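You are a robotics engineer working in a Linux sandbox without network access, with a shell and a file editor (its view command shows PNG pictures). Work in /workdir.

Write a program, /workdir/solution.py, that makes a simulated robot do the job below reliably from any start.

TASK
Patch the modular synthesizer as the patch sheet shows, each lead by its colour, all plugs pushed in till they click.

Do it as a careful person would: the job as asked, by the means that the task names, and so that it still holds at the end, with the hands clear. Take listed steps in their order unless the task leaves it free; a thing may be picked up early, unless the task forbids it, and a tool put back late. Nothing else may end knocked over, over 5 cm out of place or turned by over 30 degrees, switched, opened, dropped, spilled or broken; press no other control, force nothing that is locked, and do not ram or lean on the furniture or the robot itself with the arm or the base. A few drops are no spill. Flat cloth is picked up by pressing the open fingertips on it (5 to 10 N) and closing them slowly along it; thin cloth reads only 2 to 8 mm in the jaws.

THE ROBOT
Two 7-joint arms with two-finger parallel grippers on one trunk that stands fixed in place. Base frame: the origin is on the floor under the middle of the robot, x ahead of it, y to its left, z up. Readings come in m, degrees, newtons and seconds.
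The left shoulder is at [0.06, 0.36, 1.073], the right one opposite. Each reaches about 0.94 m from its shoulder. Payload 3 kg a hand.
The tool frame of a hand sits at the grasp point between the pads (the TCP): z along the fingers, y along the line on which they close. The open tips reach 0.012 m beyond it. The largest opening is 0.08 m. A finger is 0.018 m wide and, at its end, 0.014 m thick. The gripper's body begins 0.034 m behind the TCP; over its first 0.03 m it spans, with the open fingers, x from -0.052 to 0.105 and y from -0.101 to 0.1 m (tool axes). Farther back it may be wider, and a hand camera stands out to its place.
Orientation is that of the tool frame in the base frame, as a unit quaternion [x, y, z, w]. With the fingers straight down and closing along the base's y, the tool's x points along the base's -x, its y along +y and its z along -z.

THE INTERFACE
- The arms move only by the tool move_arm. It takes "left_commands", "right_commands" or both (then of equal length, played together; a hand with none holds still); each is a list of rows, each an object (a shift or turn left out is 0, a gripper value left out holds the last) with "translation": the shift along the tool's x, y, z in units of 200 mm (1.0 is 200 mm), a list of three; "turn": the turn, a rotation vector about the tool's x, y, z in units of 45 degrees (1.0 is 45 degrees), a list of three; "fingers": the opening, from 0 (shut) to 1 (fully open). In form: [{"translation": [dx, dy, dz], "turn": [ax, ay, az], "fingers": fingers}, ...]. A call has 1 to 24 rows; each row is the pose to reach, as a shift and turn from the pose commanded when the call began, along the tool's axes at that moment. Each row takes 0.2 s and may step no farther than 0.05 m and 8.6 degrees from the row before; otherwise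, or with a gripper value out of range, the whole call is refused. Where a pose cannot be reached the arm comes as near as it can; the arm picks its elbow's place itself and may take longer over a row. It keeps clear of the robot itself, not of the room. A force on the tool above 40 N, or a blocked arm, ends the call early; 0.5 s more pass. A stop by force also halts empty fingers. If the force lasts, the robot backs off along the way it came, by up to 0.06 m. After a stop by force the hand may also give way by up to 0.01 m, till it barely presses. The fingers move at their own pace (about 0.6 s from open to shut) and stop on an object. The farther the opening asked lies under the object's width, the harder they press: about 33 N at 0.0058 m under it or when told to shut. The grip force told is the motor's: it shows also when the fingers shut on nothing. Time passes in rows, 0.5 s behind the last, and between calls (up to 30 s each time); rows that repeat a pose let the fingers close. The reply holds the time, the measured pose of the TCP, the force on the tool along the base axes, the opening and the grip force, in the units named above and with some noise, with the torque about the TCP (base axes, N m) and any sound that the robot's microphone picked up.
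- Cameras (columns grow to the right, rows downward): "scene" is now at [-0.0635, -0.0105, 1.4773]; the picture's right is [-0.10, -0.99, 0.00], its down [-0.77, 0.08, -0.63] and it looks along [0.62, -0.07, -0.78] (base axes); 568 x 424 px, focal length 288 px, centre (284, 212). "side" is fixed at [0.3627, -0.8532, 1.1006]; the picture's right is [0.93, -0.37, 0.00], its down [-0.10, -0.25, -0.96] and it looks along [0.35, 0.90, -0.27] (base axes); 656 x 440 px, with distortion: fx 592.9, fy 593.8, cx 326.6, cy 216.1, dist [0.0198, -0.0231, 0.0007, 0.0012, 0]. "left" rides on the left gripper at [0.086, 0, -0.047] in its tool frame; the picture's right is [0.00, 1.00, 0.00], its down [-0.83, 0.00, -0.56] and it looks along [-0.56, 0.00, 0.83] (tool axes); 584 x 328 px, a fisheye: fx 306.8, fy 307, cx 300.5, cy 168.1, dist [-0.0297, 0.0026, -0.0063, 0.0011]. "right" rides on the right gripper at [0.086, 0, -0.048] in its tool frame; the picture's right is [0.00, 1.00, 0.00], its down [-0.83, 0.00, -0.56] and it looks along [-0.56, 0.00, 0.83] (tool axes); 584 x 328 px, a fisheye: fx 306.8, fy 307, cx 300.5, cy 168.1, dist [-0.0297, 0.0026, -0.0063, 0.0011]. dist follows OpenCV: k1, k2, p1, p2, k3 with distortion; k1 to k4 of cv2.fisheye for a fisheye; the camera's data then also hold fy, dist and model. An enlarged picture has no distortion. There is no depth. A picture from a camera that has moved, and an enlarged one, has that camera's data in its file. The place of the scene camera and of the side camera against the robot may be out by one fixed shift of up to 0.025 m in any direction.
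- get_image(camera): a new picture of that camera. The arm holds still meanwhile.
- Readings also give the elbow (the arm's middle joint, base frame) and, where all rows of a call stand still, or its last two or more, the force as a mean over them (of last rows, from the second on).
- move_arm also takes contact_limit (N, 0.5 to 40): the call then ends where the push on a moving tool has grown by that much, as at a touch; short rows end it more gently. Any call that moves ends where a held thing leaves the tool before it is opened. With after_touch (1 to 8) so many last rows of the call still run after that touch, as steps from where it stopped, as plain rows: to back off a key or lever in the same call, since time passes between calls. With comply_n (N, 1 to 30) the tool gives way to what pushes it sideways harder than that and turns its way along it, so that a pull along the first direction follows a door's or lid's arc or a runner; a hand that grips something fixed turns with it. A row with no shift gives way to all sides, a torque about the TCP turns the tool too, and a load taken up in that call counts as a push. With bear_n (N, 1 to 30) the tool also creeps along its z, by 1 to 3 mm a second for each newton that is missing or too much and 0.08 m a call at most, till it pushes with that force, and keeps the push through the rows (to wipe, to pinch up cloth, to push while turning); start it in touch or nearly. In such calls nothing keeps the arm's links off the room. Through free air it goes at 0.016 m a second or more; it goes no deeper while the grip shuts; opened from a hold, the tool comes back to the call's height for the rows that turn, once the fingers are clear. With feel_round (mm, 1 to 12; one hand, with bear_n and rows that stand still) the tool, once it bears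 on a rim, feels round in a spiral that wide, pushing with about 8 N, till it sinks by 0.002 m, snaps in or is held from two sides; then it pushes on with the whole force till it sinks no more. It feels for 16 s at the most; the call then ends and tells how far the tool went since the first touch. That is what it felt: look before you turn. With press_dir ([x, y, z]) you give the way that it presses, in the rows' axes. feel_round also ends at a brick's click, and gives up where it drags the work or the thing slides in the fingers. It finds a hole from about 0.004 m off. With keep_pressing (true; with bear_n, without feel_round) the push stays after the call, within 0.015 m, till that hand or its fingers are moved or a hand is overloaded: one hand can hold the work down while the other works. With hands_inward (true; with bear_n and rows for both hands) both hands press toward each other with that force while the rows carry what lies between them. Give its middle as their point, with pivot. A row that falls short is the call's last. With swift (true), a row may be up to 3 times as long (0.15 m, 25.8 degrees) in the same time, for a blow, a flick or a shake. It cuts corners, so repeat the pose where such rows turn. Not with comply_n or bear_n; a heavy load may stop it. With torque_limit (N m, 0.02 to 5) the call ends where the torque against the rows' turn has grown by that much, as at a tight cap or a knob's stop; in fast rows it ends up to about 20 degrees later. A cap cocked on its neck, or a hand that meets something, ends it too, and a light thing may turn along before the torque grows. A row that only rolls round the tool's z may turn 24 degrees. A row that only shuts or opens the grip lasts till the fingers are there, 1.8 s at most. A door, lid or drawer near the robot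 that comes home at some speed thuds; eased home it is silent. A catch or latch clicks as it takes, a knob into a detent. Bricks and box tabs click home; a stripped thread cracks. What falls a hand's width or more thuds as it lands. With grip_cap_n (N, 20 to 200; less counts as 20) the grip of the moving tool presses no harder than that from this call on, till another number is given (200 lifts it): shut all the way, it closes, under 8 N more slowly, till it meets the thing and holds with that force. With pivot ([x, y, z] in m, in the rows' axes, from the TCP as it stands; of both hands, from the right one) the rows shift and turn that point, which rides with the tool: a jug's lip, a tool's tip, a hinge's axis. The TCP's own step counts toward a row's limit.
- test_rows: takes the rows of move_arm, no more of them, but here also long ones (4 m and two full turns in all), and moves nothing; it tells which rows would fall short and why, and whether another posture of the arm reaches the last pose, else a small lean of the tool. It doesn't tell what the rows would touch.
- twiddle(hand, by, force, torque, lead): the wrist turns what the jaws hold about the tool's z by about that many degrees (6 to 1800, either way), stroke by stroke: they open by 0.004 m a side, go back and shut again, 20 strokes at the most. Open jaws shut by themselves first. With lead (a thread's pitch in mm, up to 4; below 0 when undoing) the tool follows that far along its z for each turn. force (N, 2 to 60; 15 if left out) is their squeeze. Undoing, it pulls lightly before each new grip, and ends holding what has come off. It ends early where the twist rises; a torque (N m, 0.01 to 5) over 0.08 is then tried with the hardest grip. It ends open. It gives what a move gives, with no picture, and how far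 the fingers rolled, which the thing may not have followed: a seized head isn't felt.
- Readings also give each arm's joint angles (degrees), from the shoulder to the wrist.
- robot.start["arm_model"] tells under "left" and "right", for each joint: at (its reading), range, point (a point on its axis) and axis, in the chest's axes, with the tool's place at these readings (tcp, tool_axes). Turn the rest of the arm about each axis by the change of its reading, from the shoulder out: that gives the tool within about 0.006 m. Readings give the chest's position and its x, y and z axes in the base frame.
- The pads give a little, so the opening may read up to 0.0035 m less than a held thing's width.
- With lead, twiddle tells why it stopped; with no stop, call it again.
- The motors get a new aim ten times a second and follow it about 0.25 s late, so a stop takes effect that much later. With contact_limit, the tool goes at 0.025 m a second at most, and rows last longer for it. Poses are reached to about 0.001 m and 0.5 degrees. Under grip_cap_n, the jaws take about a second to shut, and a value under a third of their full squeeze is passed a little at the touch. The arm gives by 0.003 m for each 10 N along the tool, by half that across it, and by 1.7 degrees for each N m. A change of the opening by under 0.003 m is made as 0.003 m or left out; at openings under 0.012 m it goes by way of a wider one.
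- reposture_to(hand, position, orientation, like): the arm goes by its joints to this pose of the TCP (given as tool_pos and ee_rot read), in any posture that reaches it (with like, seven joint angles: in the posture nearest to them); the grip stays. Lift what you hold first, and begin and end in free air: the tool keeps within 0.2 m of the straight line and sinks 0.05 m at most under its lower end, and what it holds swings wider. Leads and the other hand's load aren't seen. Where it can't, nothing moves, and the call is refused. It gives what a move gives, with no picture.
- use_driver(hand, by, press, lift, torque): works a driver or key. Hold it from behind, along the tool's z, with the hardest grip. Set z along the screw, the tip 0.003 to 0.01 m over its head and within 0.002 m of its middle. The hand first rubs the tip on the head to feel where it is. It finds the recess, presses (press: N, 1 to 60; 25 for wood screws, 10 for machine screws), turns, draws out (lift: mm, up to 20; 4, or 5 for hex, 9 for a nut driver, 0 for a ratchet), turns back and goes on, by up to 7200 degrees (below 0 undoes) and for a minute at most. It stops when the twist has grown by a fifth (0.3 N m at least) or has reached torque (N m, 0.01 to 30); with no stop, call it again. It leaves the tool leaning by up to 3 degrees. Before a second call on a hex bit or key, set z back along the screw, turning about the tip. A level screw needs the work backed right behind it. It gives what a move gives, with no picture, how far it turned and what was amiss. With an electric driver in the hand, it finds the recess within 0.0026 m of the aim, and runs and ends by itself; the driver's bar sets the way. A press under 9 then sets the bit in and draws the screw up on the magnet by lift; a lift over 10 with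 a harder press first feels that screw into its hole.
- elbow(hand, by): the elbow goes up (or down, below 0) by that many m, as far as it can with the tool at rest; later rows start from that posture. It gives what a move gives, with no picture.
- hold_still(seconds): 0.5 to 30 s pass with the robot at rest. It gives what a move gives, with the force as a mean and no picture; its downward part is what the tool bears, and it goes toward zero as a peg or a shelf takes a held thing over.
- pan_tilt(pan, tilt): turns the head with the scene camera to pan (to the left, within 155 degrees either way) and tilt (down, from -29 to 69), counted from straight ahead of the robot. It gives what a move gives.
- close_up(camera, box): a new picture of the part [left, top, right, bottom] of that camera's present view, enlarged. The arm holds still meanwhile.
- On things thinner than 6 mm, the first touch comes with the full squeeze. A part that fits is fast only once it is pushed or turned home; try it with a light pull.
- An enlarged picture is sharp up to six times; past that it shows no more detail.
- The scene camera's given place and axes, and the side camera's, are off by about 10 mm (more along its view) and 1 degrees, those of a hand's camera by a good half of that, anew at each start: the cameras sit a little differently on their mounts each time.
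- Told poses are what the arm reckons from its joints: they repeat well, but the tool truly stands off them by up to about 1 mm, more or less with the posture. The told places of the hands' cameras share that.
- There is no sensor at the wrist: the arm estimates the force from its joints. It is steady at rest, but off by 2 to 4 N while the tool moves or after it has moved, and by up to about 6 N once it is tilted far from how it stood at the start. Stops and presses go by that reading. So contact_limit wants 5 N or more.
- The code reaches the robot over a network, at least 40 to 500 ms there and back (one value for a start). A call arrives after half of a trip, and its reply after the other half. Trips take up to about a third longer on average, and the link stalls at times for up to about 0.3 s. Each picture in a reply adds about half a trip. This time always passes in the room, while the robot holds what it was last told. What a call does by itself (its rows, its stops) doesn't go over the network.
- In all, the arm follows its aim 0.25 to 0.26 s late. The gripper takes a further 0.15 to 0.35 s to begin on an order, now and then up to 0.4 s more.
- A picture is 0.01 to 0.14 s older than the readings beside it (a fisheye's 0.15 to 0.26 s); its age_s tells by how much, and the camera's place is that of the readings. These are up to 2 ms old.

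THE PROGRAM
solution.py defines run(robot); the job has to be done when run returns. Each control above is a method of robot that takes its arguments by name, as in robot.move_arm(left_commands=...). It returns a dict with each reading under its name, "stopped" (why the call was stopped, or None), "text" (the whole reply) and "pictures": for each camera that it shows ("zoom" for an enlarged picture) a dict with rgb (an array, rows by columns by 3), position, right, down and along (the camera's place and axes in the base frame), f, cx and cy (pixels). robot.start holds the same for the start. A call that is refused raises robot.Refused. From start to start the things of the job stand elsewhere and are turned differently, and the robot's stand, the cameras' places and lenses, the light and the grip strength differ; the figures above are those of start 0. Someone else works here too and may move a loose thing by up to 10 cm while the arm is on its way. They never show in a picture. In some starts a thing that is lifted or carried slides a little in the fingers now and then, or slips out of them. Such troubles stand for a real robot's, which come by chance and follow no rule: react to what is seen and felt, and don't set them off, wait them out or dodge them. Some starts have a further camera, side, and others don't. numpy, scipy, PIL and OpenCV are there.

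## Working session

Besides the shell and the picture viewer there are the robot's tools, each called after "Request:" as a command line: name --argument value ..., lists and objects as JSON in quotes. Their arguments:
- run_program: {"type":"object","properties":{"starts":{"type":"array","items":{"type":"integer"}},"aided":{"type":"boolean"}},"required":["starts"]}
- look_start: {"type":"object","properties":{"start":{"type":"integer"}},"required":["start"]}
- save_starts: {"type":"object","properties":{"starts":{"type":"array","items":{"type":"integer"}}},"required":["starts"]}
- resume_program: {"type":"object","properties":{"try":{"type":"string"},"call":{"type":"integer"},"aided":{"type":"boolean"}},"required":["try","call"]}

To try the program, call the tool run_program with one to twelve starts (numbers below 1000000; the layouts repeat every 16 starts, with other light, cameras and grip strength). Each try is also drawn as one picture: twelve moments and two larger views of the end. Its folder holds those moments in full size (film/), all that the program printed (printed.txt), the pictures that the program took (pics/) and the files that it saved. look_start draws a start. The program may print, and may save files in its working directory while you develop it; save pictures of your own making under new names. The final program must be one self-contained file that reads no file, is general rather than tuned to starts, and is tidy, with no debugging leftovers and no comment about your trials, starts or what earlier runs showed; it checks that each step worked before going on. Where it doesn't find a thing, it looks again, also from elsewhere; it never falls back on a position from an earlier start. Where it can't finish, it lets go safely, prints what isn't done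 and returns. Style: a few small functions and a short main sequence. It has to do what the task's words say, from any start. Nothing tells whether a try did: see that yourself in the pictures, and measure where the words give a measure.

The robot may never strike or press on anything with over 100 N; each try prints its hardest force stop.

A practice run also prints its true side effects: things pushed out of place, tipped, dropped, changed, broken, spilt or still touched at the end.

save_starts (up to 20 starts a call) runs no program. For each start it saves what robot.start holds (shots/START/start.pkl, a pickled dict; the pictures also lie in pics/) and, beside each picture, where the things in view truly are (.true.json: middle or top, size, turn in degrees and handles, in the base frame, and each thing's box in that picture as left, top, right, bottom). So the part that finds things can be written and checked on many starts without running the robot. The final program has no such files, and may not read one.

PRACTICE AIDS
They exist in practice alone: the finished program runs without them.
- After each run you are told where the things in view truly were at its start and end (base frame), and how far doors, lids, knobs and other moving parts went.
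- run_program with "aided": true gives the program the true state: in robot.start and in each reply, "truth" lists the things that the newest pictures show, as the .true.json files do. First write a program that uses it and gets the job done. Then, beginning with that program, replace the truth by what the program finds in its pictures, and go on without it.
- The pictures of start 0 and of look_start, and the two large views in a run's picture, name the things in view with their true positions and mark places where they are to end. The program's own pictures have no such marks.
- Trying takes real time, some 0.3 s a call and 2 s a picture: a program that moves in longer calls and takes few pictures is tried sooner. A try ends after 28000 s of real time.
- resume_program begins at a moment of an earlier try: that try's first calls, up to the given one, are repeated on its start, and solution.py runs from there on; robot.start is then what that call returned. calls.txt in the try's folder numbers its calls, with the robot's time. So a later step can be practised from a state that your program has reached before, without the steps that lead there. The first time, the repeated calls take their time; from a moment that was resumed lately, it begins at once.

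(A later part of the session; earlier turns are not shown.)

```bash
cd /workdir && sed -n 600,665p runs/036_start105/log.txt | cut -c1-520
```

```text
    ok  left t=1230.0 at [0.7185, 0.127, 0.9256] F [0.7, -1.3, -1.5] w 0.0182 q [19, 28, 0, 109, -22, 22, 39] el [0.27, 0.29, 1.31]  [1.0, 23.0, 0.0]
    ok  left t=1231.7 at [0.6686, 0.1056, 0.9228] F [1.9, 0.4, -0.5] w 0.0182 q [21, 23, 1, 116, -21, 24, 42] el [0.25, 0.28, 1.33]  [1.0, 20.0, 0.0]
inspect 82 KEYS GATE 0 {'KEYS GATE': np.float64(0.4)}
    ok  left t=1233.7 at [0.6684, 0.1058, 0.9996] F [0.2, 0.3, 0.0] w 0.0182 q [20, 16, 4, 114, -17, 33, 37] el [0.21, 0.3, 1.35]  [1.0, 20.0, 0.0]
    ok  right t=1240.8 at [0.6614, -0.023, 0.9826] F [-1.6, 0.2, -2.6] w 0.0 q [20, 23, 11, 107, -24, 35, 46] el [0.24, -0.28, 1.33]  [1.0, 20.0, 0.0]
    ok  right t=1243.4 at [0.671, -0.0206, 0.9225] F [-0.2, 1.1, -1.0] w 0.0 q [22, 30, 9, 106, -27, 30, 49] el [0.27, -0.26, 1.31]  [1.0, 20.0, 0.0]
inspect 83 ENV GATE 0 {'ENV GATE': None}
    ok  right t=1246.5 at [0.689, -0.0716, 0.9231] F [-0.3, 0.6, -1.0] w 0.0 q [-2, 31, 27, 109, -19, 24, -1] el [0.29, -0.33, 1.31]  [36.0, 20.0, 0.0]
inspect 84 ENV GATE 35 {'ENV GATE': np.float64(0.2)}
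===== blue LFO TRIANGLE 0 1248.7
state {'panel': ([0.7912915697800547, 0.26020641140234985, 0.7940385525091641], [[0.020230210470265134, 0.9997953483510157, 0.0], [-0.9997953483510157, 0.020230210470265134, 0.0], [0.0, 0.0, 1.0]]), 'sheet': ([0.8750825422499523, 0.3028369476178705, 0.7411405685006088], [[0.020230210470265134, 0.49989767417550807, -0.8658481702574918], [-0.9997953483510157, 0.010115105235132572, -0.01751987619115554], [0.0, 0.8660254037844386, 0.5000000000000002]]), 'patch': {'blue': ['LFO TRIANGLE', 'FILTER CV'], 'yellow': ['VCO P
    ok  right t=1250.0 at [0.6895, -0.0719, 0.9996] F [-0.9, 1.7, -2.7] w 0.0 q [-5, 24, 31, 108, -13, 32, -4] el [0.25, -0.33, 1.33]  [36.0, 20.0, 0.0]
    ok  left t=1257.6 at [0.6309, 0.2869, 1.0139] F [-0.2, -0.7, 0.3] w 0.0 q [6, 7, 1, 120, -1, 51, 9] el [0.18, 0.34, 1.38]  [1.0, 3.0, 0.0]
search blue [(1.14, [-0.082, -0.155, -0.048], -59), (1.1, [-0.091, -0.13, -0.048], -59), (0.68, [-0.071, -0.149, -0.048], -59), (0.67, [-0.078, -0.129, -0.048], -69)]
grasp 9.9 left [0.6255 0.3548 0.755 ] [109. -15.   0.]
note slide 0.045
    ok  left t=1267.5 at [0.5878, 0.3422, 0.885] F [1.1, -0.6, 1.5] w 0.0201 q [5, 13, -5, 134, 30, 32, 84] el [0.21, 0.35, 1.36]  [109.0, -15.0, 0.0]
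show 85 pick 0.895 [-0.082 -0.155 -0.05 ] -57.97 [ 0.05  -0.128  0.991]
    ok  left t=1270.6 at [0.6255, 0.3546, 0.8245] F [0.0, 0.0, 1.3] w 0.0201 q [4, 26, -5, 125, 35, 29, 79] el [0.27, 0.35, 1.32]  [109.0, -15.0, 0.0]
show 86 pick 0.801 [-0.082 -0.155 -0.051] -57.6138 [ 0.029 -0.055  0.998]
grasp 12.7 left [0.6257 0.354  0.7536] [110.  -4.   0.]
note slide 0.045
    ok  left t=1277.1 at [0.6494, 0.3159, 0.7674] F [-0.6, -0.2, -0.5] w 0.0201 q [16, 37, -11, 117, 23, 27, 97] el [0.31, 0.31, 1.28]  [110.0, -4.0, 0.0]
    ok  left t=1278.8 at [0.6502, 0.3161, 0.7545] F [-0.8, -0.6, 1.8] w 0.0201 q [16, 39, -10, 116, 23, 26, 97] el [0.32, 0.3, 1.27]  [110.0, -4.0, 0.0]
short by 0.0009116774445812048
    BAD left t=1281.3 at [0.6375, 0.3347, 0.7545] F [-1.5, 0.9, 1.9] w 0.0201 q [14, 37, -10, 119, 24, 24, 94] el [0.31, 0.31, 1.27] ["stopped in row 8 (left hand): the force on the tool changed by as much as was asked; the commanded pose now lies on the row's line, as far along as the tool got"] [110.0, -4.0, 0.0]
note drag 4.5
    ok  left t=1283.8 at [0.6386, 0.3345, 0.7546] F [0.1, 0.1, 2.3] w 0.002 q [14, 38, -10, 119, 24, 24, 94] el [0.31, 0.31, 1.27]  grip
TROUBLE the plug is not in the fingers
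scene 88 trouble
    BAD left t=1285.8 at [0.6381, 0.3345, 0.7543] F [-0.3, -0.5, 0.3] w 0.0177 q [14, 38, -10, 119, 24, 24, 95] el [0.31, 0.31, 1.27] ['stops so far: 1, the hardest at 40 N', 'stopped in row 1 (left hand): the force on the tool passed its limit at 40 N (the readings are from after the stop); the commanded pose is now the measured one'] grip
    ok  left t=1304.8 at [0.4605, 0.4197, 1.06] F [0.7, -0.2, 0.4] w 0.0121 q [20, -27, -27, 145, -13, 60, 2] el [-0.0, 0.42, 1.39] ['stops so far: 1, the hardest at 40 N'] [0.0, 0.0, 0.0]
    ok  left t=1307.3 at [0.5497, 0.2001, 1.0603] F [0.5, 0.6, -0.5] w 0.0 q [30, -9, -11, 134, -7, 46, 23] el [0.09, 0.36, 1.4] ['stops so far: 1, the hardest at 40 N'] [0.0, 10.0, 0.0]
    ok  right t=1311.4 at [0.5486, -0.1989, 1.0609] F [-1.2, 2.1, -2.3] w 0.0 q [8, -10, 10, 134, -2, 46, 20] el [0.08, -0.34, 1.4] ['stops so far: 1, the hardest at 40 N'] [0.0, 10.0, 0.0]
    ok  left t=1317.5 at [0.7001, 0.1982, 0.935] F [-0.3, 0.7, -0.2] w 0.0 q [27, 24, -13, 110, 4, 37, 13] el [0.25, 0.28, 1.33] ['stops so far: 1, the hardest at 40 N'] [1.0, 10.0, 0.0]
    ok  left t=1319.4 at [0.7007, 0.1982, 1.0005] F [0.7, -0.1, -0.4] w 0.0 q [28, 19, -14, 107, 2, 45, 14] el [0.23, 0.29, 1.35] ['stops so far: 1, the hardest at 40 N'] [1.0, 10.0, 0.0]
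    ok  right t=1325.8 at [0.7061, -0.0612, 0.9351] F [-0.4, 0.7, -3.7] w 0.0 q [19, 32, 7, 95, -12, 44, 32] el [0.28, -0.27, 1.3] ['stops so far: 1, the hardest at 40 N'] [1.0, 10.0, 0.0]
note tracked 0.0011 [4, 1] 0.59
    ok  right t=1328.0 at [0.7058, -0.0612, 1.0003] F [-0.8, 0.9, -1.6] w 0.0 q [19, 28, 8, 93, -10, 51, 30] el [0.26, -0.28, 1.31] ['stops so far: 1, the hardest at 40 N'] [1.0, 10.0, 0.0]
    ok  left t=1333.1 at [0.6556, 0.2371, 0.9821] F [0.6, -0.3, -0.2] w 0.0 q [9, 10, 3, 127, -12, 25, 23] el [0.19, 0.33, 1.37] ['stops so far: 1, the hardest at 40 N'] [1.0, 20.0, 0.0]
    ok  left t=1334.8 at [0.6665, 0.2378, 0.9228] F [0.9, -0.3, 0.3] w 0.0 q [10, 18, 1, 126, -15, 18, 25] el [0.23, 0.33, 1.35] ['stops so far: 1, the hardest at 40 N'] [1.0, 20.0, 0.0]
inspect 89 LFO TRIANGLE 0 {'LFO TRIANGLE': inf}
    ok  left t=1337.9 at [0.67, 0.0623, 0.9218] F [0.8, -0.3, 1.1] w 0.0 q [26, 26, 0, 111, -21, 27, 45] el [0.25, 0.26, 1.32] ['stops so far: 1, the hardest at 40 N'] [1.0, 20.0, 0.0]
inspect 90 FILTER CV 0 {'FILTER CV': inf}
===== blue LFO TRIANGLE 0 1340.0
state {'panel': ([0.7912915697800547, 0.26020641140234985, 0.7940385525091641], [[0.020230210470265134, 0.9997953483510157, 0.0], [-0.9997953483510157, 0.020230210470265134, 0.0], [0.0, 0.0, 1.0]]), 'sheet': ([0.8750825422499523, 0.3028369476178705, 0.7411405685006088], [[0.020230210470265134, 0.49989767417550807, -0.8658481702574918], [-0.9997953483510157, 0.010115105235132572, -0.01751987619115554], [0.0, 0.8660254037844386, 0.5000000000000002]]), 'patch': {'blue': ['LFO TRIANGLE', 'FILTER CV'], 'yellow': ['VCO P
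    ok  left t=1341.4 at [0.6695, 0.0632, 1.0007] F [0.2, -1.0, 0.5] w 0.0 q [25, 19, 2, 109, -17, 36, 41] el [0.22, 0.28, 1.34] ['stops so far: 1, the hardest at 40 N'] [1.0, 20.0, 0.0]
    ok  left t=1346.2 at [0.6308, 0.2868, 1.0143] F [0.9, -0.1, 1.0] w 0.0 q [8, 6, -1, 120, 0, 50, 9] el [0.18, 0.34, 1.38] ['stops so far: 1, the hardest at 40 N'] [1.0, 3.0, 0.0]
search blue [(1.11, [-0.087, -0.154, -0.048], -69), (1.1, [-0.107, -0.141, -0.048], -79), (0.74, [-0.096, -0.133, -0.048], -69), (0.68, [-0.076, -0.148, -0.048], -69)]
grasp 7.4 left [0.6452 0.3828 0.757 ] [ 89. -15.   0.]
    ok  left t=1356.7 at [0.6046, 0.3837, 0.8867] F [0.1, 1.0, 0.7] w 0.0201 q [2, 17, -8, 126, 26, 42, 64] el [0.23, 0.36, 1.35] ['stops so far: 1, the hardest at 40 N'] [89.0, -15.0, 0.0]
show 91 pick 0.888 [-0.105 -0.139 -0.05 ] -76.8135 [ 0.06  -0.147  0.987]
    ok  left t=1359.7 at [0.6456, 0.3829, 0.8269] F [-1.1, -0.5, 0.8] w 0.0201 q [1, 29, -6, 117, 29, 39, 62] el [0.29, 0.36, 1.31] ['stops so far: 1, the hardest at 40 N'] [89.0, -15.0, 0.0]
show 92 pick 0.757 [-0.105 -0.139 -0.05 ] -76.4222 [ 0.046 -0.061  0.997]
grasp 10.9 left [0.6464 0.3809 0.7552] [ 80. -18.   0.]
    ok  left t=1365.3 at [0.6462, 0.381, 0.769] F [-0.4, 0.3, 1.1] w 0.0201 q [-2, 38, -3, 112, 30, 39, 50] el [0.32, 0.37, 1.27] ['stops so far: 1, the hardest at 40 N'] [80.0, -18.0, 0.0]
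    ok  left t=1367.1 at [0.6471, 0.3808, 0.7562] F [-0.2, -0.3, 4.3] w 0.0201 q [-2, 39, -2, 111, 31, 38, 49] el [0.32, 0.37, 1.27] ['stops so far: 1, the hardest at 40 N'] [80.0, -18.0, 0.0]
short by 0.0010010519154988184
    ok  left t=1368.6 at [0.6468, 0.381, 0.7562] F [-1.4, -0.2, 5.2] w 0.0099 q [-2, 39, -2, 111, 31, 38, 49] el [0.32, 0.37, 1.27] ['stops so far: 1, the hardest at 40 N'] grip
spot 0.06
    ok  left t=1372.4 at [0.6183, 0.3798, 1.0737] F [-0.1, -0.1, -1.4] w 0.0099 q [-3, 7, -7, 109, 24, 76, 58] el [0.18, 0.38, 1.38] ['stops so far: 1, the hardest at 40 N'] [76.0, -25.0, 0.0]
    ok  left t=1375.6 at [0.6042, 0.1192, 1.0821] F [-0.1, 0.2, 0.4] w 0.0099 q [12, 4, 6, 116, 34, 55, 89] el [0.16, 0.33, 1.38] ['stops so far: 1, the hardest at 40 N'] [91.0, -30.0, 0.0]
    ok  right t=1381.6 at [0.5076, -0.0227, 1.1094] F [-0.9, -1.7, -0.4] w 0.0219 q [20, 0, -2, 135, 102, 78, -137] el [0.14, -0.33, 1.39] ['stops so far: 1, the hardest at 40 N'] [91.0, 90.0, 0.0]
show 93 held 0.702 [15.9 -0.5 16.2] 71.7 [29.2 -0.2 20.6] 0.0099 [-0.084  0.175]
    ok  right t=1386.1 at [0.6052, 0.0401, 1.0733] F [-0.3, -2.2, 0.5] w 0.0219 q [21, 21, 0, 113, 104, 75, -135] el [0.24, -0.29, 1.34] ['stops so far: 1, the hardest at 40 N'] [91.0, 90.0, 0.0]
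    ok  right t=1387.6 at [0.6055, 0.0817, 1.078] F [-0.7, -1.4, 0.3] w 0.0219 q [24, 23, 2, 109, 106, 71, -134] el [0.24, -0.28, 1.33] ['stops so far: 1, the hardest at 40 N'] [91.0, 90.0, 0.0]
```

```bash
cd /workdir && cat p/c_job.py
```

```text
# ---------------------------------------------------------------- the bench

def box_points(low, high, spacing=0.012):
    axes = [np.linspace(a, b, int(np.ceil((b - a) / spacing)) + 1) for a, b in zip(low, high)]
    return np.stack(np.meshgrid(*axes), -1).reshape(-1, 3)


def blacked_out(view, image, boxes):
    """The image without the parts where the boxes (pose, low corner, high corner) show."""
    image = image.copy()
    for pose, low, high in boxes:
        pixels = view.project(pose(box_points(low, high, 0.05)))
        cv2.fillConvexPoly(image, cv2.convexHull(np.int32(np.clip(pixels, -3000, 3000))), 0)
    return image


# Points that fill the hand, in the tool frame: fingers, palm, wrist, a box on its back, camera.
FINGERS = box_points([-0.009, -0.025, -0.035], [0.009, 0.025, 0.012])
HAND = np.vstack([box_points([-0.016, -0.1, -0.05], [0.016, 0.1, -0.036]),
                  box_points([-0.028, -0.103, -0.1], [0.028, 0.103, -0.055]),
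                  box_points([-0.05, -0.05, -0.25], [0.05, 0.05, -0.11], 0.03),
                  box_points([-0.052, -0.016, -0.064], [-0.034, 0.016, -0.034]),
                  box_points([0.076, -0.014, -0.074], [0.108, 0.014, -0.04])])


class Bench:
    """What is known of the synthesizer, the sheet and the plugs that are in."""

    def __init__(self, robot):
        readings = dict(robot.start)
        self.hands = [Arm(robot, name, readings) for name in ('left', 'right')]
        self.panel = self.sheet = self.patch = None
        self.plugged = {}  # for each jack with a plug, how far that stands above its seat
        self.litter = np.zeros((0, 3))

    @property
    def level(self):
        return self.panel.origin[2] + CASE[0, 2]

    @property
    def free_jacks(self):
        return [name for name in JACKS if name not in self.plugged]

    @property
    def ahead(self):
        """The place along the panel that lies straight ahead of the robot."""
        return self.panel.local([0.62, 0, 0])[0]

    def ends(self, colour):
        """A lead's jacks in the order of plugging: one that is in, else the outer one, first."""
        return sorted(self.patch[colour], key=lambda name: (name not in self.plugged, -abs(JACKS[name][0] - 0.17)))

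    def open_ends(self, colour):
        return [name for name in self.patch[colour] if self.plugged.get(name, np.inf) >= SEATED]

    def other(self, hand):
        return self.hands[hand is self.hands[0]]

    def nearer(self, x):
        """The hand on whose side a place along the panel lies."""
        return self.hands[int(x > self.ahead)]

    def facing(self, yaw=0, tilt=0):
        """Tool angles, with the yaw counted from square to the panel."""
        return np.array([self.panel.heading + 90 + yaw, tilt, 0])

    def standing_plugs(self):
        """Boxes round the plugs that are in."""
        return [(self.panel, JACKS[name] - [0.007, 0.007, 0], JACKS[name] + [0.007, 0.007, 0.045])
                for name in self.plugged]

    def obstacles(self):
        """Boxes round the case, the knobs, the sheet and the plugs that are in."""
        return [(self.panel, *CASE), (self.panel, [-0.01, 0.03, 0], [0.39, 0.05, 0.016]),
                (self.sheet, [-0.005, 0, -0.03], [*(SHEET_SIZE + 0.005), 0.005]), *self.standing_plugs()]

    def clearance(self, points):
        """The least distance of the points from the obstacles (below 0 inside one)."""
        gaps = []
        for pose, low, high in self.obstacles():
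            local = pose.local(points)
            beyond = np.maximum(low - local, local - high)
            gaps.append((np.linalg.norm(np.maximum(beyond, 0), axis=1) + np.minimum(beyond.max(1), 0)).min())
        return min(gaps)

    def loose_plugs(self, view, colour):
        """Scores and rough poses of the plugs of a colour that lie on the bench, best first."""
        return spot_plugs(view, blacked_out(view, tint(view.rgb, colour), self.obstacles()),
                          self.panel.nudged([0, 0, CASE[0, 2] + PLUG_RADIUS]), [-0.5, -0.3], [0.88, 0.22])

    def clutter(self, view, colours=COLOURS, plug=None):
        """Points on top of the leads that lie on the bench, but for one plug."""
        boxes = self.obstacles()
        if plug:
            half = PLUG_RADIUS + 0.014 * np.linalg.norm(view.pose.origin - plug.origin)
            boxes.append((plug, [-0.04, -half, -0.006], [0.004, half, 0.006]))
        tints = blacked_out(view, tint(view.rgb, *colours), boxes)
        plane, low, step = self.panel.nudged([0, 0, CASE[0, 2] + 0.004]), np.array([-0.5, -0.3]), 0.0015
        mask = np.uint8(view.flatten(plane, low, [0.88, 0.22], step, tints) > 0.5)
        thick = cv2.morphologyEx(mask, cv2.MORPH_OPEN, np.ones((5, 5)))
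        return plane(np.c_[low + step * np.c_[columns, rows], 0.007 * thick[rows, columns]])

    def free_spot(self, places):
        """Of some places along the panel, the earliest with little lying in front of it."""
        points = self.panel.local(self.litter)
        weights = np.where(points[:, 2] > CASE[0, 2] + 0.008, 4, 1)
        costs = [weights @ np.exp(-np.sum(((points[:, :2] - [x, -0.155]) / [0.032, 0.04]) ** 2, 1))
                 + 250 * max(0, abs(x - self.ahead) - 0.2) + 2 * rank for rank, x in enumerate(places)]
        return places[np.argmin(costs)]


def locate_panel(bench):
    """Looks from more and more places until the synthesizer shows; gives its rough pose."""
    for ahead, aside in ((0.55, 0.2), (0.48, 0.3), (0.6, 0.16)):
        found = []
        for hand in sorted(bench.hands, key=lambda hand: hand.position[1] * hand.side):  # the inner one first
            hand.move([ahead, aside * hand.side, 1.06], [0, 10, 0], opening=0, pause=1)
            hand.gains = hand.gains * white_balance(hand.look())
            found.append(find_panel(hand.look()))
        score, panel = max(found, key=lambda item: item[0])
        if score > 0.6:
            return panel
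    raise Trouble('the synthesizer was not found')


def calibration_pictures(bench, farther):
    """Enlarged pictures of the jacks from several sides, and one view of the sheet, by each hand."""
    pictures, sheet_views = [], []
    for index, hand in enumerate(bench.hands):
        bench.other(hand).park()
        hand.mount, x = np.zeros(6), np.clip(bench.ahead - 0.11 * hand.side, 0.05, 0.33)
        hand.move(bench.panel([(x + 0.19) / 2, -0.15 - farther, 0.2 + farther]), bench.facing(0, 35), pause=1)
        sheet_views.append(hand.look())
        middle = bench.panel([x, -0.018, 0])
        for yaw, tilt, distance in ((0, 28, 0.16), (-35, 5, 0.2), (20, 0, 0.17), (70, 25, 0.17)):
            ways = (bench.facing(yaw * side, tilt) for side in (hand.side, -hand.side))
            if any(hand.aim(middle, angles, distance + farther) for angles in ways):
                pictures.append((index, hand.zoom(middle, 125)))
    return pictures, sheet_views


def survey(bench):
    """Finds the synthesizer, calibrates both hand cameras on its jacks and reads the sheet."""
    for farther in (0, 0.02, 0.04):
        bench.panel = locate_panel(bench)
        pictures, sheet_views = calibration_pictures(bench, farther)
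        mounts, bench.panel, counts, errors = calibrate(pictures, bench.panel)
        log('calibration', mounts.ravel(), bench.panel.origin, bench.panel.heading, counts, np.percentile(np.abs(errors), [50, 90, 100]))
        if len(counts) < 6 or sorted(counts)[1] < 3 or np.percentile(np.abs(errors), 85) > 0.7 + 10 * farther:
            continue
        for hand, mount in zip(bench.hands, mounts):
            hand.mount = mount
        for view, mount in zip(sheet_views, mounts):
            bench.sheet, bench.patch = read_sheet(view.mounted(mount), bench.panel)
            if bench.patch:
                return
    raise Trouble('the jacks or the patch sheet did not show well enough')


def apart(panel, other):
    ends = [[0, 0, 0], [0.38, 0, 0]]
    return np.linalg.norm((panel(ends) - other(ends))[:, :2], axis=1).max()


def track_panel(bench):
    """Measures the synthesizer's pose anew, as it may have been moved."""
    rough, pictures = locate_panel(bench), []
    if apart(rough, bench.panel) > 0.012:
        bench.panel = Pose([*rough.origin[:2], bench.panel.origin[2]], rough.axes)
    for index, hand in enumerate(bench.hands):
        bench.other(hand).park()
        middle = bench.panel([0.19 - 0.13 * hand.side, -0.018, 0])
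        if hand.aim(middle, bench.facing(0, 10), 0.24):
            pictures.append((index, hand.zoom(middle, 120)))
    _, panel, counts, errors = calibrate(pictures, bench.panel, bench.free_jacks, doubt=0.016, leeway=0.002)
    log('note tracked', round(apart(panel, bench.panel), 4), counts, np.abs(errors).max().round(2))
    if sum(counts) > 2 and np.percentile(np.abs(errors), 90) < 1.5 and apart(panel, bench.panel) > 0.002:
        bench.panel = panel


# ---------------------------------------------------------------- a plug in the fingers

def in_fingers(shoulder, lean):
    """A plug's pose in the tool frame, its pin leaning from the fingers toward the camera."""
    return Pose([shoulder[0], 0, shoulder[2]], Rotation.from_euler('y', lean - 90, degrees=True).as_matrix())


def lean_of(held):
    return np.degrees(np.arctan2(held.axes[0, 0], held.axes[2, 0]))


# The grip for plugging in: the lean lets the cable out past the palm.
PLUGGING_GRIP = in_fingers([0.0096, 0, 0.0193], 25)


def upright(bench, held, tip, yaw=0):
    """The tool pose that holds the plug upright with its tip at a place (panel frame)."""
    angles = bench.facing(yaw, lean_of(held))
    return bench.panel(tip) - frame(angles) @ held([PIN, 0, 0]), angles


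def check_hold(hand):
    if not 0.008 < hand.width < 0.0128:
        raise Trouble('the plug is not in the fingers')


def carry(hand, stops, step=0.03, **options):
    if not hand.follow(stops, step=step, pause=2, **options):
        raise Trouble('the plug did not get there')
    check_hold(hand)


def clear_of_fingers(points, eye):
    """Which points (tool frame) the fingers do not hide from an eye."""
    rays = points + np.linspace(0, 0.3, 12)[:, None, None] * (eye - points)
    return ~np.any((np.abs(rays[..., 0]) < 0.01) & (np.abs(rays[..., 1]) < 0.021) & (rays[..., 2] < 0.013), 0)


def fit_held(views, colour, held, width, pin_shows=True):
    """One view only follows a slide along the plug; two give the whole pose."""
    across = unit(np.cross(held.axes[:, 0], [0, 1, 0]))
    leeway = 1 if len(views) == 1 else 6

    def expected(plug):
        shift = plug.origin - held.origin
        thickness = np.ptp(plug(PLUG_PARTS[0][:24])[:, 1])
        return np.r_[shift / 0.004, shift @ across / 0.0005 / leeway,
                     plug([-0.014, 0, 0])[1] / 0.001, plug.axes[1, 0] / 0.03,
                     (lean_of(plug) - lean_of(held)) / 1.5 / leeway, (thickness - 0.0007 - width) / 0.0003]

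    def shows(points, eye):
        return clear_of_fingers(points, eye) & (pin_shows | (np.linalg.norm(held.local(points)[:, 1:], axis=1) > 0.003))

    rolls = (0, -0.45, 0.45) if len(views) > 1 else (0,)
    fits = [fit_plug(views, colour, held.nudged([0, 0, 0], [roll, 0, 0]), expected, shows) for roll in rolls]
    return max(fits, key=lambda fit: fit[1])


def measure_held(hand, colour, held, helper=None, pin_shows=True):
    """The held plug's pose in the tool frame, as this hand's camera and the helper's show it."""
    tool, views = hand.tool, []
    for looker, half in ((hand, 50), (helper, 40))[:2 if helper else 1]:
        view = looker.zoom(tool(held([0.002, 0, 0])), half)
        views.append(View(view.rgb, Pose(tool.local(view.pose.origin), tool.axes.T @ view.pose.axes), view.data))
    if not helper:  # the camera's told place in the tool frame varies with the posture
        held = Pose(held.origin + np.clip(views[0].pose.origin - hand.lens, -0.0015, 0.0015), held.axes)
    hand.lens = views[0].pose.origin
    plug, quality = fit_held(views, colour, held, min(hand.width, hand.thickness), pin_shows)
    dump('held', views, colour, held, min(hand.width, hand.thickness), plug)
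    show('held', views, plug, quality, plug.origin * 1000, lean_of(plug), plug([PIN, 0, 0]) * 1000, hand.width, plug.out * 1000)
    return plug


# ---------------------------------------------------------------- picking up

def strain(hand, position, angles):
    """A cost that grows as the arm nears its full stretch."""
    stretch = hand.stretch(position, angles)
    return 60 * max(0, stretch - 0.6) + 40 * (stretch > 0.695)


def jack_strain(bench, hand, name):
    return strain(hand, *upright(bench, PLUGGING_GRIP, JACKS[name] + [0, 0.03, 0]))


def overlap(clutter, position, axes):
    """How far the open fingers have to stay back from a pose, not to land on a lead."""
    under = Pose(position, axes).local(clutter)
    under = under[(np.abs(under[:, 0]) < 0.0105) & (np.abs(under[:, 1]) < 0.026)]
    return max(0, 0.0125 - np.sort(np.r_[under[:, 2], [1] * 4])[3])


def headroom(bench, position, axes):
    """The hand's least distance from the bench and from what stands on it."""
    body, fingers = Pose(position, axes)(HAND), Pose(position + 0.008 * UP, axes)(FINGERS)
    return min(bench.clearance(body), body[:, 2].min() - bench.level, bench.clearance(fingers) + 0.003)


def grasps(bench, hand, plug, clutter):
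    """Costs and ways (position, angles, place to land) in which the hand can take a lying plug.

    The fingers may land ahead of the pin and slide back, to push a plug that lies close by aside.
    """
    pitch, forward = np.degrees(np.arcsin(plug.axes[2, 0])), unit(plug.axes[:, 0] * [1, 1, 0])
    yaw = (plug.heading * hand.side - 180 + 215) % 360 - 215
    clutter = clutter[np.linalg.norm(clutter - plug.origin, axis=1) < 0.06]
    tilt_costs, found = {-15: 0, -28: 1, -2: 1.5, -40: 3, 10: 4}, []
    places = ((0.0125, 0), (0.017, 0), (0.008, 0), (0.017, 0.045), (0.017, 0.06))
    for tilt, roll, skew, (along, slide) in product(tilt_costs, (0, -9, 9, -17, 17), (0, -12, 12, -24, 24), places):
        angles = np.array([(yaw + skew) * hand.side, tilt - np.clip(pitch, -15, 15), roll])
        axes, middle = frame(angles), plug([-along, 0, 0])
        position = middle - axes @ [0, 0, 0.0065]
        position[2] = max(bench.level + 0.001, middle[2] - PLUG_RADIUS) - (FINGERS * [1, 0.85, 1] @ axes.T)[:, 2].min()
        if max(hand.stretch(position + ahead * forward, angles) for ahead in {0, slide}) > 0.705:
            continue
        lift = max(overlap(clutter, position + ahead * forward, axes) for ahead in {slide, max(0, slide - PIN)})
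        position = position - lift * axes[:, 2]
        room = min(headroom(bench, position + ahead * forward, axes) for ahead in {0, slide})
        shallow = max(0, (middle - position) @ axes[:, 2] - 0.009)
        askew = tilt_costs[tilt] + (roll / 7) ** 2 + (skew / 10) ** 2 + abs(along - 0.0125) * 400
        awkward = max(0, yaw + skew - 105) / 6 + max(0, -40 - yaw - skew) / 20 + min(strain(hand, position, angles), 8)
< truncated lines 305-472 >
...d, [upright(bench, held, tip, yaw * side) for tip, yaw in zip(tips, (0, 0, -25, -25))], 0.02)
    return held, -25 * side


def bring_second(bench, hand, colour, held, jack, anchor):
    """Brings a lead's second plug over its jack, the slack laid behind.

    A plug that lay on the far side of the first goes round behind that, or its cable would wind round it.
    """
    way = np.sign(jack[0] - anchor[0])
    far_side = (bench.panel.local(hand.position)[0] - anchor[0]) * way < 0
    log('far', far_side)
    aside = np.clip(0.3 * (bench.ahead - anchor[0]) * hand.side - 0.015, 0.03, 0.07) * hand.side
    carry(hand, [(hand.position + 0.1 * UP, None)])
    held = regrip(bench, hand, colour, held, bench.panel([anchor[0] + aside, -0.15, 0.12]))
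    stops = [upright(bench, held, anchor + [-0.015 * way, y, 0.13], 35 * way) for y in (-0.06, 0.025)]
    if not far_side or hand.stretch(*stops[1]) > 0.7:
        log('note unreachable') if far_side else None
        stops = [upright(bench, held, jack + [0, -0.05, 0.12])]
    stops += [upright(bench, held, jack + tip) for tip in ([0, 0.05, 0.12], [0, 0.045, 0.05], [0, 0, 0.04])]
    carry(hand, stops, 0.02)
    return held, 0


# ---------------------------------------------------------------- plugging in

# Where to feel for the hole, in mm to the side of and behind its expected place.
POKES = [(0, 0), (0, -1.5), (0, 1.5), (0, -3), (1.3, -0.7), (-1.3, -0.7), (1.3, 0.9), (-1.3, 0.9), (0, 3)]


def sight_jack(bench, hand, name):
    """The jack's place (panel frame) as this hand's camera sees it and its neighbours from close by."""
    view = hand.zoom(bench.panel(JACKS[name]), 110)
    spotted = spot_jacks(view, bench.panel, 0.004, bench.free_jacks)

    def errors(shift):
        return np.r_[jack_errors(view, bench.panel.nudged(shift), spotted).ravel(), shift / [0.01, 0.01, 0.003]]

    shift = least_squares(errors, np.zeros(3), x_scale=0.001, loss='cauchy', f_scale=0.2).x
    log('jack', name, name in spotted, len(spotted), shift * 1000)
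    return JACKS[name] + shift


def sweep(bench, hand, held, jack, yaw, way):
    """Draws the pin across the jack to push a cable off it."""
    def stop(distance, height):
        for share in (1, 0.8, 0.6, 0.4):
            position, angles = upright(bench, held, jack + [*np.multiply(way, distance * share), height], yaw)
            if bench.clearance(Pose(position, frame(angles))(FINGERS * [1, 0.8, 1])) > 0:
                break
        return position, angles

    carry(hand, [stop(-0.018, 0.05), stop(-0.018, 0.012)], 0.02)
    carry(hand, [stop(-0.018, 0.001), stop(0.006, 0.001), stop(0.009, -0.0005), stop(0.018, -0.0005),
                 stop(0.012, 0.006), stop(0, 0.006)], 0.004)
    peek(bench, 'swept', True)


def find_hole(bench, hand, colour, held, jack, yaw):
    """Pokes round the jack till the pin sinks; gives the grip and the tool's place for the tip at the hole's mouth."""
    bias = np.median(hand.misses, 0) if hand.misses else np.zeros(3)
    for across, back in POKES:
        held = measure_held(hand, colour, held)
        turned = Pose.level(jack, yaw)
        mouth, angles = upright(bench, held, turned(bias + np.array([across, back, 0]) / 1000), yaw)
        hand.move(mouth + 0.003 * UP, angles, step=0.02, pause=1)
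        for push, least in ((0.005, 0.0012), (0.009, 0.0042)):
            hand.move(mouth - push * UP, step=0.003, pressing=True)
            tip = turned.local(bench.panel.local(hand.tool(held([PIN, 0, 0]))))
            log('poke', across, back, tip * 1000, hand.force)
            if -tip[2] < least:
                break
        else:
            hand.misses.append(tip * [1, 1, 0])
            return held, np.r_[hand.tool.origin[:2], mouth[2]]
        hand.move(mouth + 0.012 * UP, pause=1)
        check_hold(hand)
    return held, None


def push_home(bench, hand, colour, held, jack, mouth):
    """Pushes till the plug clicks and stays seated when let go; between pushes it may align itself in the hole."""
    slant = -0.15 * unit((mouth - hand.shoulder) * [1, 1, 0]) - UP  # the arm gives up and outward
    hand.clicked = False
    for beyond in (0.012, 0.014, 0.017):
        hand.follow([(mouth - 0.01 * UP, None), (mouth - 0.01 * UP + beyond * slant, None)], step=0.003, pressing=True)
        log('push', hand.clicked, bench.panel.axes.T @ (hand.tool.origin - mouth) * 1000, hand.force)
        hand.move(hand.tool.origin - 0.0005 * UP, pressing=True, pause=1)
        if hand.clicked:
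            hand.grip(0.018)
        shoulder = hand.tool(measure_held(hand, colour, held, pin_shows=False).origin)
        gap = (bench.panel.local(shoulder) - jack)[2]
        log('gap', round(gap * 1000, 1), hand.force)
        if hand.clicked and gap < 0.0012:
            return True
        if not hand.clicked and gap > 0.009:
            break
        hand.grip(0.016)
        hand.move(hand.position + np.clip(shoulder - hand.tool(held.origin), 0, 0.008)[2] * UP)
        hand.grip(0)
        check_hold(hand)
        mouth = np.r_[hand.tool.origin[:2], mouth[2]]
    return False


def lead_across(bench, hand, name):
    """The colour of the cable that covers most of a jack, or None."""
    view, plane = hand.zoom(bench.panel(JACKS[name]), 60), bench.panel.nudged(JACKS[name] + 0.003 * UP)
    cables = {colour: blacked_out(view, tint(view.rgb, colour), bench.standing_plugs()) for colour in COLOURS}
    shares = {colour: view.flatten(plane, [-0.009] * 2, [0.009] * 2, 0.0005, image).mean()
              for colour, image in cables.items()}
    _save('across', view.rgb); log('note across', _count[0], {k: round(float(v), 2) for k, v in shares.items() if v > 0.01})
    return max(shares, key=shares.get) if max(shares.values()) > 0.08 else None


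def insert(bench, hand, colour, held, name, yaw):
    """Seats the plug that hovers over the jack; where a cable lies in the way, sweeps it off."""
    aside = np.sign(yaw) or hand.side
    for way, turn in ((None, yaw), ((0, 1), 1.5 * yaw), ((aside, 0), -30 * aside), ((0, -1), 30 * aside)):
        if not hand.move(*upright(bench, held, JACKS[name] + [0, 0, 0.04], turn), step=0.02, pause=2):
            continue
        jack = sight_jack(bench, hand, name)
        if way:
            log('note sweep', way, turn)
            held = measure_held(hand, colour, held)
            sweep(bench, hand, held, jack, turn, way)
        held, mouth = find_hole(bench, hand, colour, held, jack, turn)
        if mouth is not None and push_home(bench, hand, colour, held, jack, mouth):
            bench.plugged[name] = 0
            return hand.withdraw([(hand.position - 0.04 * frame(hand.angles)[:, 2], None),
                                  (hand.position + bench.panel.axes @ [0, -0.04, 0.11], None)])
        carry(hand, [(hand.position + 0.03 * UP, None)], 0.005)
        if mouth is None and way:
            break
    other = lead_across(bench, hand, name)
    raise Trouble('the plug did not go in') if other in (None, colour) else Crossed(other, name)


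# ---------------------------------------------------------------- checking and recovering

def review(bench, colours):
    """Looks at these leads' jacks from up to three sides and notes which are empty and how high the plugs stand."""
    wanted = {name: colour for colour in colours for name in bench.patch[colour]}
    heights = {}
    for yaw, name in product((0, 35, -35), sorted(wanted, key=lambda name: JACKS[name][0])):
        if name in heights and not SEATED / 2 < median_low(heights[name]) < np.inf:
            continue
        hand, point = bench.nearer(JACKS[name][0]), bench.panel(JACKS[name] + [0.02, 0, 0.008])
        bench.other(hand).park()
        if hand.position[2] < bench.level + 0.15 or np.linalg.norm(hand.position - point) > 0.25:
            hand.move(point + bench.panel.axes @ [0, -0.1, 0.18], bench.facing(0, 20), opening=0)
        if hand.aim(point, bench.facing(yaw, 20), 0.23):
            view = hand.zoom(point, 80)
            found = {other: standing_height(view, bench.panel(JACKS[other]), wanted[other])
                     for other in wanted if view.sees(bench.panel(JACKS[other]), 40)}
            found.update(dict.fromkeys(spot_jacks(view, bench.panel, 0.002, wanted), np.inf))
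            dump('inspect', [view], bench.panel, dict(wanted)); _save('inspect', view.rgb)
            log('inspect', _count[0], name, yaw, {k: v and round(v * 1000, 1) for k, v in found.items()})
            for other in found:
                if found[other] is not None:
                    heights.setdefault(other, []).append(found[other])
    bench.plugged.update({name: median_low(seen) for name, seen in heights.items()})
    bench.plugged = {name: height for name, height in bench.plugged.items() if height < np.inf}
    log('note unseen', set(wanted) - set(heights)) if set(wanted) - set(heights) else None


def unplug(bench, colour, name):
    """Pulls out the plug that stands in a jack; gives the hand and the plug's pose in it."""
    hand = bench.nearer(JACKS[name][0])
    position, angles = upright(bench, PLUGGING_GRIP, JACKS[name] + [0, 0, bench.plugged[name] - PIN])
    bench.other(hand).park()
    hand.move(position + bench.panel.axes @ [0, -0.04, 0.13], angles, opening=0.021)
    if not hand.follow([(position - 0.04 * frame(angles)[:, 2], None), (position, None)], step=0.02, contact_limit=9):
        raise Trouble('the fingers landed on something')
    hand.grip(0)
    check_hold(hand)
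    del bench.plugged[name]
    carry(hand, [(hand.position + 0.035 * UP, None)], 0.003)
    return hand, measure_held(hand, colour, PLUGGING_GRIP)


def let_go(bench, near):
    """Lays down what a hand holds in front of the synthesizer and takes both hands away."""
    holders = sorted((hand for hand in bench.hands if 0.001 < hand.width < 0.016), key=lambda hand: hand.width)[-1:]
    for hand in sorted(bench.hands, key=lambda hand: hand in holders):
        if hand in holders and hand.position[2] > bench.level + 0.03:
            along = bench.free_spot(near + np.array([0, 0.03, -0.03, 0.06, -0.06]))
            spot = bench.panel([along, -0.16, CASE[0, 2] + 0.03])
            hand.follow([(hand.position + 0.04 * UP, None), (spot + 0.15 * UP, bench.facing(0, -15)), (spot, None)],
                        step=0.02, contact_limit=12)
            hand.grip(0.06)
        if np.linalg.norm(hand.position - hand.home) > 0.01:
            hand.grip(max(hand.width, 0.021))
            back = hand.position - 0.06 * frame(hand.angles)[:, 2]
            if abs(hand.angles[1]) > 50:
                hand.withdraw([(back, None)])
            else:
                hand.withdraw([(back, None), (np.r_[back[:2], max(back[2], 1.0)], None), (hand.home, [0, 0, 0])])
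            hand.park()


def make_way(bench, colour, name):
    """Lays down the inner end of a lead that crosses a jack, to be plugged in again afterwards."""
    outer, inner = bench.ends(colour)
    if not bench.open_ends(colour):
        log('===== make way', colour, inner, 0, 0)
        unplug(bench, colour, inner)
        let_go(bench, JACKS[outer][0] + 0.03 * np.sign(JACKS[outer][0] - JACKS[name][0]))
        peek(bench, 'way', True)


def plug_in(bench, colour, afresh):
    """Plugs in one more end of a lead; `afresh` pulls out the end that is in, to lay the other anew."""
    for name in bench.open_ends(colour):
        if name in bench.plugged:
            log('===== high', colour, name, bench.plugged[name])
            hand, held = unplug(bench, colour, name)
            return insert(bench, hand, colour, held, name, 0)
    first, second = bench.ends(colour)
    anchored = first in bench.plugged and not afresh
    name = second if anchored else first
    log('=====', colour, name, int(afresh), bench.hands[0].robot.hold_still(seconds=0.5)['time']); keep(bench)
    if first in bench.plugged and afresh:
        hand, held = unplug(bench, colour, first)
    else:
        near = JACKS[first][0] if anchored else 0.19 + 0.22 * np.sign(JACKS[first][0] - 0.2)
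        hand, held = pick_up(bench, colour, name, near)
    if jack_strain(bench, hand, name) > 20:
        carry(hand, [(hand.position + 0.1 * UP, None)])
        raise Trouble('the lead has to go over to the other hand')
    if anchored:
        held, yaw = bring_second(bench, hand, colour, held, JACKS[name], JACKS[first])
    else:
        held, yaw = bring_first(bench, hand, colour, held, JACKS[name])
    insert(bench, hand, colour, held, name, yaw)


def patch_lead(bench, colour, faults):
    """Plugs in both ends of a lead; after a trouble, lets go, looks at what is in and tries again."""
    last = None
    for _ in range(7):
        try:
            if isinstance(last, Crossed):
                make_way(bench, *last.args)
            plug_in(bench, colour, isinstance(last, OutOfReach))
            last = None
            if not bench.open_ends(colour):
                review(bench, [colour])
        except faults as trouble:
            log('TROUBLE', trouble)
            peek(bench, 'trouble', True)
            last, anchors = trouble, [JACKS[name][0] for name in bench.patch[colour] if name in bench.plugged]
            let_go(bench, np.clip(bench.ahead, anchors[0] - 0.04, anchors[0] + 0.04) if anchors else bench.ahead)
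            with suppress(*faults):
                track_panel(bench)
                review(bench, [colour])
        if not bench.open_ends(colour):
            return


def patch_all(bench, faults):
    """Back row first and from the middle outward, so that no lead covers a jack still needed."""
    def rank(colour):
        first, second = (JACKS[name] for name in bench.patch[colour])
        return turns[colour] // 2, -first[1] - second[1], abs(first[0] + second[0] - CASE[:, 0].sum())

    turns = dict.fromkeys(bench.patch, 0)
    while (waiting := list(filter(bench.open_ends, bench.patch))) and sum(turns.values()) < 2 * len(turns):
        colour = min(waiting, key=rank)
        turns[colour] += 1
        patch_lead(bench, colour, faults)
        if not any(map(bench.open_ends, bench.patch)):
            snapshot(bench)
            log('===== review all 0 0')
            review(bench, bench.patch)


def outcome(bench):
    if not bench.patch:
        return 'Not done: the whole patch'
    missing = [f'{colour} to {name}' for colour in bench.patch for name in bench.open_ends(colour)]
    return 'Not done: ' + ', '.join(missing) if missing else 'All plugs are in.'


def run(robot):
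    bench = start(robot)
    faults = (Trouble, robot.Refused, ValueError, cv2.error)  # the last two: a fit to a poor picture
    try:
        if not RESUME: survey(bench)
        patch_all(bench, faults)
    except faults as trouble:
        print('Stopped:', trouble)
        with suppress(*faults):
            let_go(bench, bench.ahead if bench.panel else 0)
    for hand in bench.hands:
        hand.grip(0.08)
        hand.park()
    snapshot(bench)
    print(outcome(bench))
```

```bash
cd /workdir && sed -n 303,474p p/c_job.py
```

```text
        askew = tilt_costs[tilt] + (roll / 7) ** 2 + (skew / 10) ** 2 + abs(along - 0.0125) * 400
        awkward = max(0, yaw + skew - 105) / 6 + max(0, -40 - yaw - skew) / 20 + min(strain(hand, position, angles), 8)
        cramped = max(0, 0.012 - room) * 400 + lift * 500 + shallow * 1000 + 20 * (shallow > 0.004) + slide * 120
        if room > 0.003:
            found.append((askew + awkward + cramped, position, angles, position + slide * forward))
    return sorted(found, key=lambda item: item[0])


def choose_grasp(bench, hands, view, plugs, name):
    """The cheapest way (hand, plug, position, angles, place to land) to take one of the plugs for a jack."""
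    options = []
    for rank, plug in enumerate(plugs):
        clutter = bench.clutter(view, plug=plug)
        options += [(cost + 0.5 * rank + jack_strain(bench, hand, name), hand, plug, *way)
                    for hand in hands for cost, *way in grasps(bench, hand, plug, clutter)[:10]]
    for cost, hand, plug, position, angles, landing in sorted(options, key=lambda item: item[0]):
        bench.other(hand).park()
        if hand.reaches([(position + 0.12 * UP, angles), (landing, angles), (position, angles)]):
            log('grasp', round(cost, 1), hand.name, position, angles.round())
            log('note slide', np.linalg.norm(landing - position).round(3)) if (landing != position).any() else None
            return hand, plug, position, angles, landing
    raise OutOfReach('there is no way to take the plug')


def search(bench, colour, near, spurned):
    """Looks from above, first near a place along the panel; yields views and the loose plugs in them."""
    side = bench.nearer(near).side
    for x, y in ((near, -0.16), (bench.ahead - 0.33 * side, -0.1), (bench.ahead + 0.33 * side, -0.1),
                 (bench.ahead, -0.2), (near, -0.19)):
        hand = bench.nearer(x)
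        bench.other(hand).park()
        hand.transit(bench.panel([x, y, 0.22]), bench.facing(0, 3))
        hand.move(hand.position, opening=0, pause=1)
        view = hand.look()
        score, seen = find_panel(view)
        if score > 0.6 and apart(seen, bench.panel) > 0.018:
            track_panel(bench)
        dump('search', [view], colour, bench.panel, bench.sheet, dict(bench.plugged))
        plugs = [(score, plug) for score, plug in bench.loose_plugs(view, colour)
                 if all(np.linalg.norm(plug.origin - place) > 0.02 for place in spurned)]
        log('search', colour, [(round(float(s), 2), bench.panel.local(p.origin).round(3).tolist(), round(p.heading)) for s, p in plugs[:4]])
        if plugs and plugs[0][0] > 0.72:
            bench.litter = bench.clutter(view, set(COLOURS) - {colour})
            yield view, [plug for score, plug in plugs[:2] if score > max(0.72, plugs[0][0] - 0.15)]


def measure_lying(views, colour, guess):
    """A lying plug's pose and the quality of the fit; its squarish barrel may lie on a corner."""
    def expected(plug):
        return [(plug([-0.012, 0, 0])[2] - guess([-0.012, 0, 0])[2]) / 0.006, plug.axes[2, 0] / 0.15, plug.axes[2, 1]]

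    fits = [fit_plug(views, colour, guess.nudged([0, 0, 0], [roll, 0, 0]), expected) for roll in (0, 0.6)]
    return max(fits, key=lambda fit: fit[1])


def look_closely(bench, hand, colour, plug, position, angles):
    """The plug's pose from two views on the way down to it, and the last view.

    Two cables side by side look much like a barrel, but have no bare pin ahead.
    """
    views, across = [], frame(angles)[:, 1]
    for offset in (0.13 * UP + 0.04 * across * np.sign(across @ (hand.shoulder - position)), 0.07 * UP):
        if not hand.move(position + offset, angles, opening=0.02, pause=2):
            raise OutOfReach('the way to the plug is blocked')
        views.append(hand.zoom(plug([-0.01, 0, 0]), 75))
        if len(views) == 1:
            plug = next((seen for _, seen in bench.loose_plugs(views[0], colour)
                         if np.linalg.norm(seen.origin - plug.origin) < 0.03), plug)
        plug, quality = measure_lying(views, colour, plug)
        show('pick', views[-1:], plug, quality, bench.panel.local(plug.origin), plug.heading, plug.axes[2])
    dump('pick', views, colour, bench.panel, bench.sheet, dict(bench.plugged), plug)
    cable = views[1].flatten(plug, [0.004, -0.007], [PIN, 0.007], 0.001, tint(views[1].rgb, colour)).mean()
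    if quality - cable / 2 < 0.35 or plug([-BARREL / 2, 0, 0])[2] < bench.level - 0.006:
        raise OutOfReach('the plug does not lie where it was seen')
    return plug, views[1]


def slide_to(hand, colour, plug, position):
    """Slides the open fingers back along a lying plug; gives how far that is dragged along."""
    hand.move([*position[:2], hand.position[2]], step=0.004, pause=1, contact_limit=10)
    view, floor = hand.zoom(plug.origin, 75), Pose.level(plug.origin - PLUG_RADIUS * UP, plug.heading)
    widths = view.flatten(floor, [-0.035, -0.008], [0, 0.008], 0.0005, tint(view.rgb, colour)).mean(0)
    _save('slid', view.rgb); log('note drag', 0.5 * np.argmax(np.r_[widths[::-1], 1] > 0.3))
    return 0.0005 * np.argmax(np.r_[widths[::-1], 1] > 0.3)


def take(colour, hand, plug, position, angles, landing):
    """Takes a plug by its barrel, pin toward the camera; gives its pose in the tool frame."""
    hand.follow([(landing + 0.07 * UP, angles), (landing + 0.014 * UP, angles)], step=0.03, pause=1)
    if not hand.move(landing, step=0.004, contact_limit=8):
        hand.move(hand.position + 0.0015 * UP)
    log('short by', hand.tool.origin[2] - position[2])
    if hand.tool.origin[2] - position[2] > 0.0065:
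        raise Trouble('the fingers landed on something')
    drag = 0 if np.allclose(landing, position) else slide_to(hand, colour, plug, position)
    hand.grip(0)
    if drag > 0.011:
        hand.move(hand.position + 0.1 * UP, step=0.02)
        raise Trouble('the lead has to be laid out anew')
    check_hold(hand)
    pin = hand.tool.axes.T @ plug.axes[:, 0]
    return in_fingers(hand.tool.local(plug([-drag, 0, 0])), np.degrees(np.arctan2(pin[0], pin[2])))


def pick_up(bench, colour, name, near):
    """Finds and takes a loose plug of the colour for a jack; gives the hand and the plug's pose in it."""
    spurned = []
    for view, plugs in search(bench, colour, near, spurned):
        hand = None
        try:
            hand, plug, position, angles, _ = choose_grasp(bench, bench.hands, view, plugs, name)
            plug, view = look_closely(bench, hand, colour, plug, position, angles)
            return hand, take(colour, *choose_grasp(bench, [hand], view, [plug], name))
        except OutOfReach as trouble:
            log('note', trouble)
            if hand:
                spurned.append(plug.origin)
                hand.park()
    raise OutOfReach(f'no loose {colour} plug can be taken')


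# ---------------------------------------------------------------- regripping

def regrip(bench, hand, colour, held, station):
    """Lets the other hand hold the pin while this one takes the barrel along its fingers."""
    helper, rise = bench.other(hand), 15
    angles = bench.facing(90 * hand.side, lean_of(held) - 90 - rise)
    carry(hand, [(station - frame(angles) @ held.origin, angles)])
    peek(bench, 'station')
    sideways = bench.facing(90 * hand.side, 90)
    inward = frame(sideways)[:, 2]
    vantage = station - 0.12 * inward + bench.panel.axes @ [0, -0.1, 0.035]
    waiting = np.r_[vantage[:2], max(vantage[2], bench.level + 0.25)]
    helper.reposture(waiting, sideways, SIDEWAYS_JOINTS)
    if not helper.move(vantage, opening=0.022, pause=1):
        raise Trouble('the other hand did not get there')
    held = measure_held(hand, colour, held, helper)
    helper.move(station - 0.06 * inward, pause=1)
    plug = Pose(hand.tool(held.origin), hand.tool.axes @ held.axes)
    helper.move(plug([0.009, 0, 0]) - 0.007 * inward, step=0.02)
    if not 0.001 < helper.grip(0) < 0.005:
        raise Trouble('the other hand missed the pin')
    hand.grip(0.022)
    angles = hand.angles + [0, lean_of(PLUGGING_GRIP) - lean_of(held), 0]
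    hand.move(plug.origin - frame(angles) @ PLUGGING_GRIP.origin, angles, pivot=np.array([0, 0, 0.006]), pause=1)
    hand.grip(0)
    peek(bench, 'regrip')
    check_hold(hand)
    helper.grip(0.022)
    helper.follow([(station - 0.06 * inward, None), (vantage, None)], pause=2)
    plug = Pose(hand.tool.local(plug.origin), hand.tool.axes.T @ plug.axes)
    held = measure_held(hand, colour, plug, helper)
    helper.park()
    carry(hand, [(hand.position - 0.02 * frame(hand.angles)[:, 2], bench.facing(60 * hand.side, -10))], 0.02)
    return held


def bring_first(bench, hand, colour, held, jack):
    """Brings a lead's first plug over its jack, the other laid in front; gives the grip and the side it lies on."""
    offsets = np.outer([0.06, 0.075, 0.045, 0.09, 0.105], [1, -1]).ravel()
    spot = bench.free_spot(jack[0] + offsets * np.sign(bench.ahead - jack[0]))
    side = np.sign(spot - jack[0])
    log('spot', spot - jack[0])
    carry(hand, [(hand.position + 0.15 * UP, None),
                 (bench.panel([bench.panel.local(hand.position)[0], -0.17, 0.28]), bench.facing(75 * hand.side, -25))])
    station = bench.panel([np.clip(jack[0], bench.ahead - 0.1, bench.ahead + 0.1), -0.19, 0.28])
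    held = regrip(bench, hand, colour, held, station)
    spot += 0.35 * (spot - jack[0])
    tips = [[spot, -0.25, 0.27], [spot, -0.25, 0.19], jack + [0.02 * side, -0.06, 0.1], jack + [0, 0, 0.04]]
    carry(hand, [upright(bench, held, tip, yaw * side) for tip, yaw in zip(tips, (0, 0, -25, -25))], 0.02)
    return held, -25 * side
```

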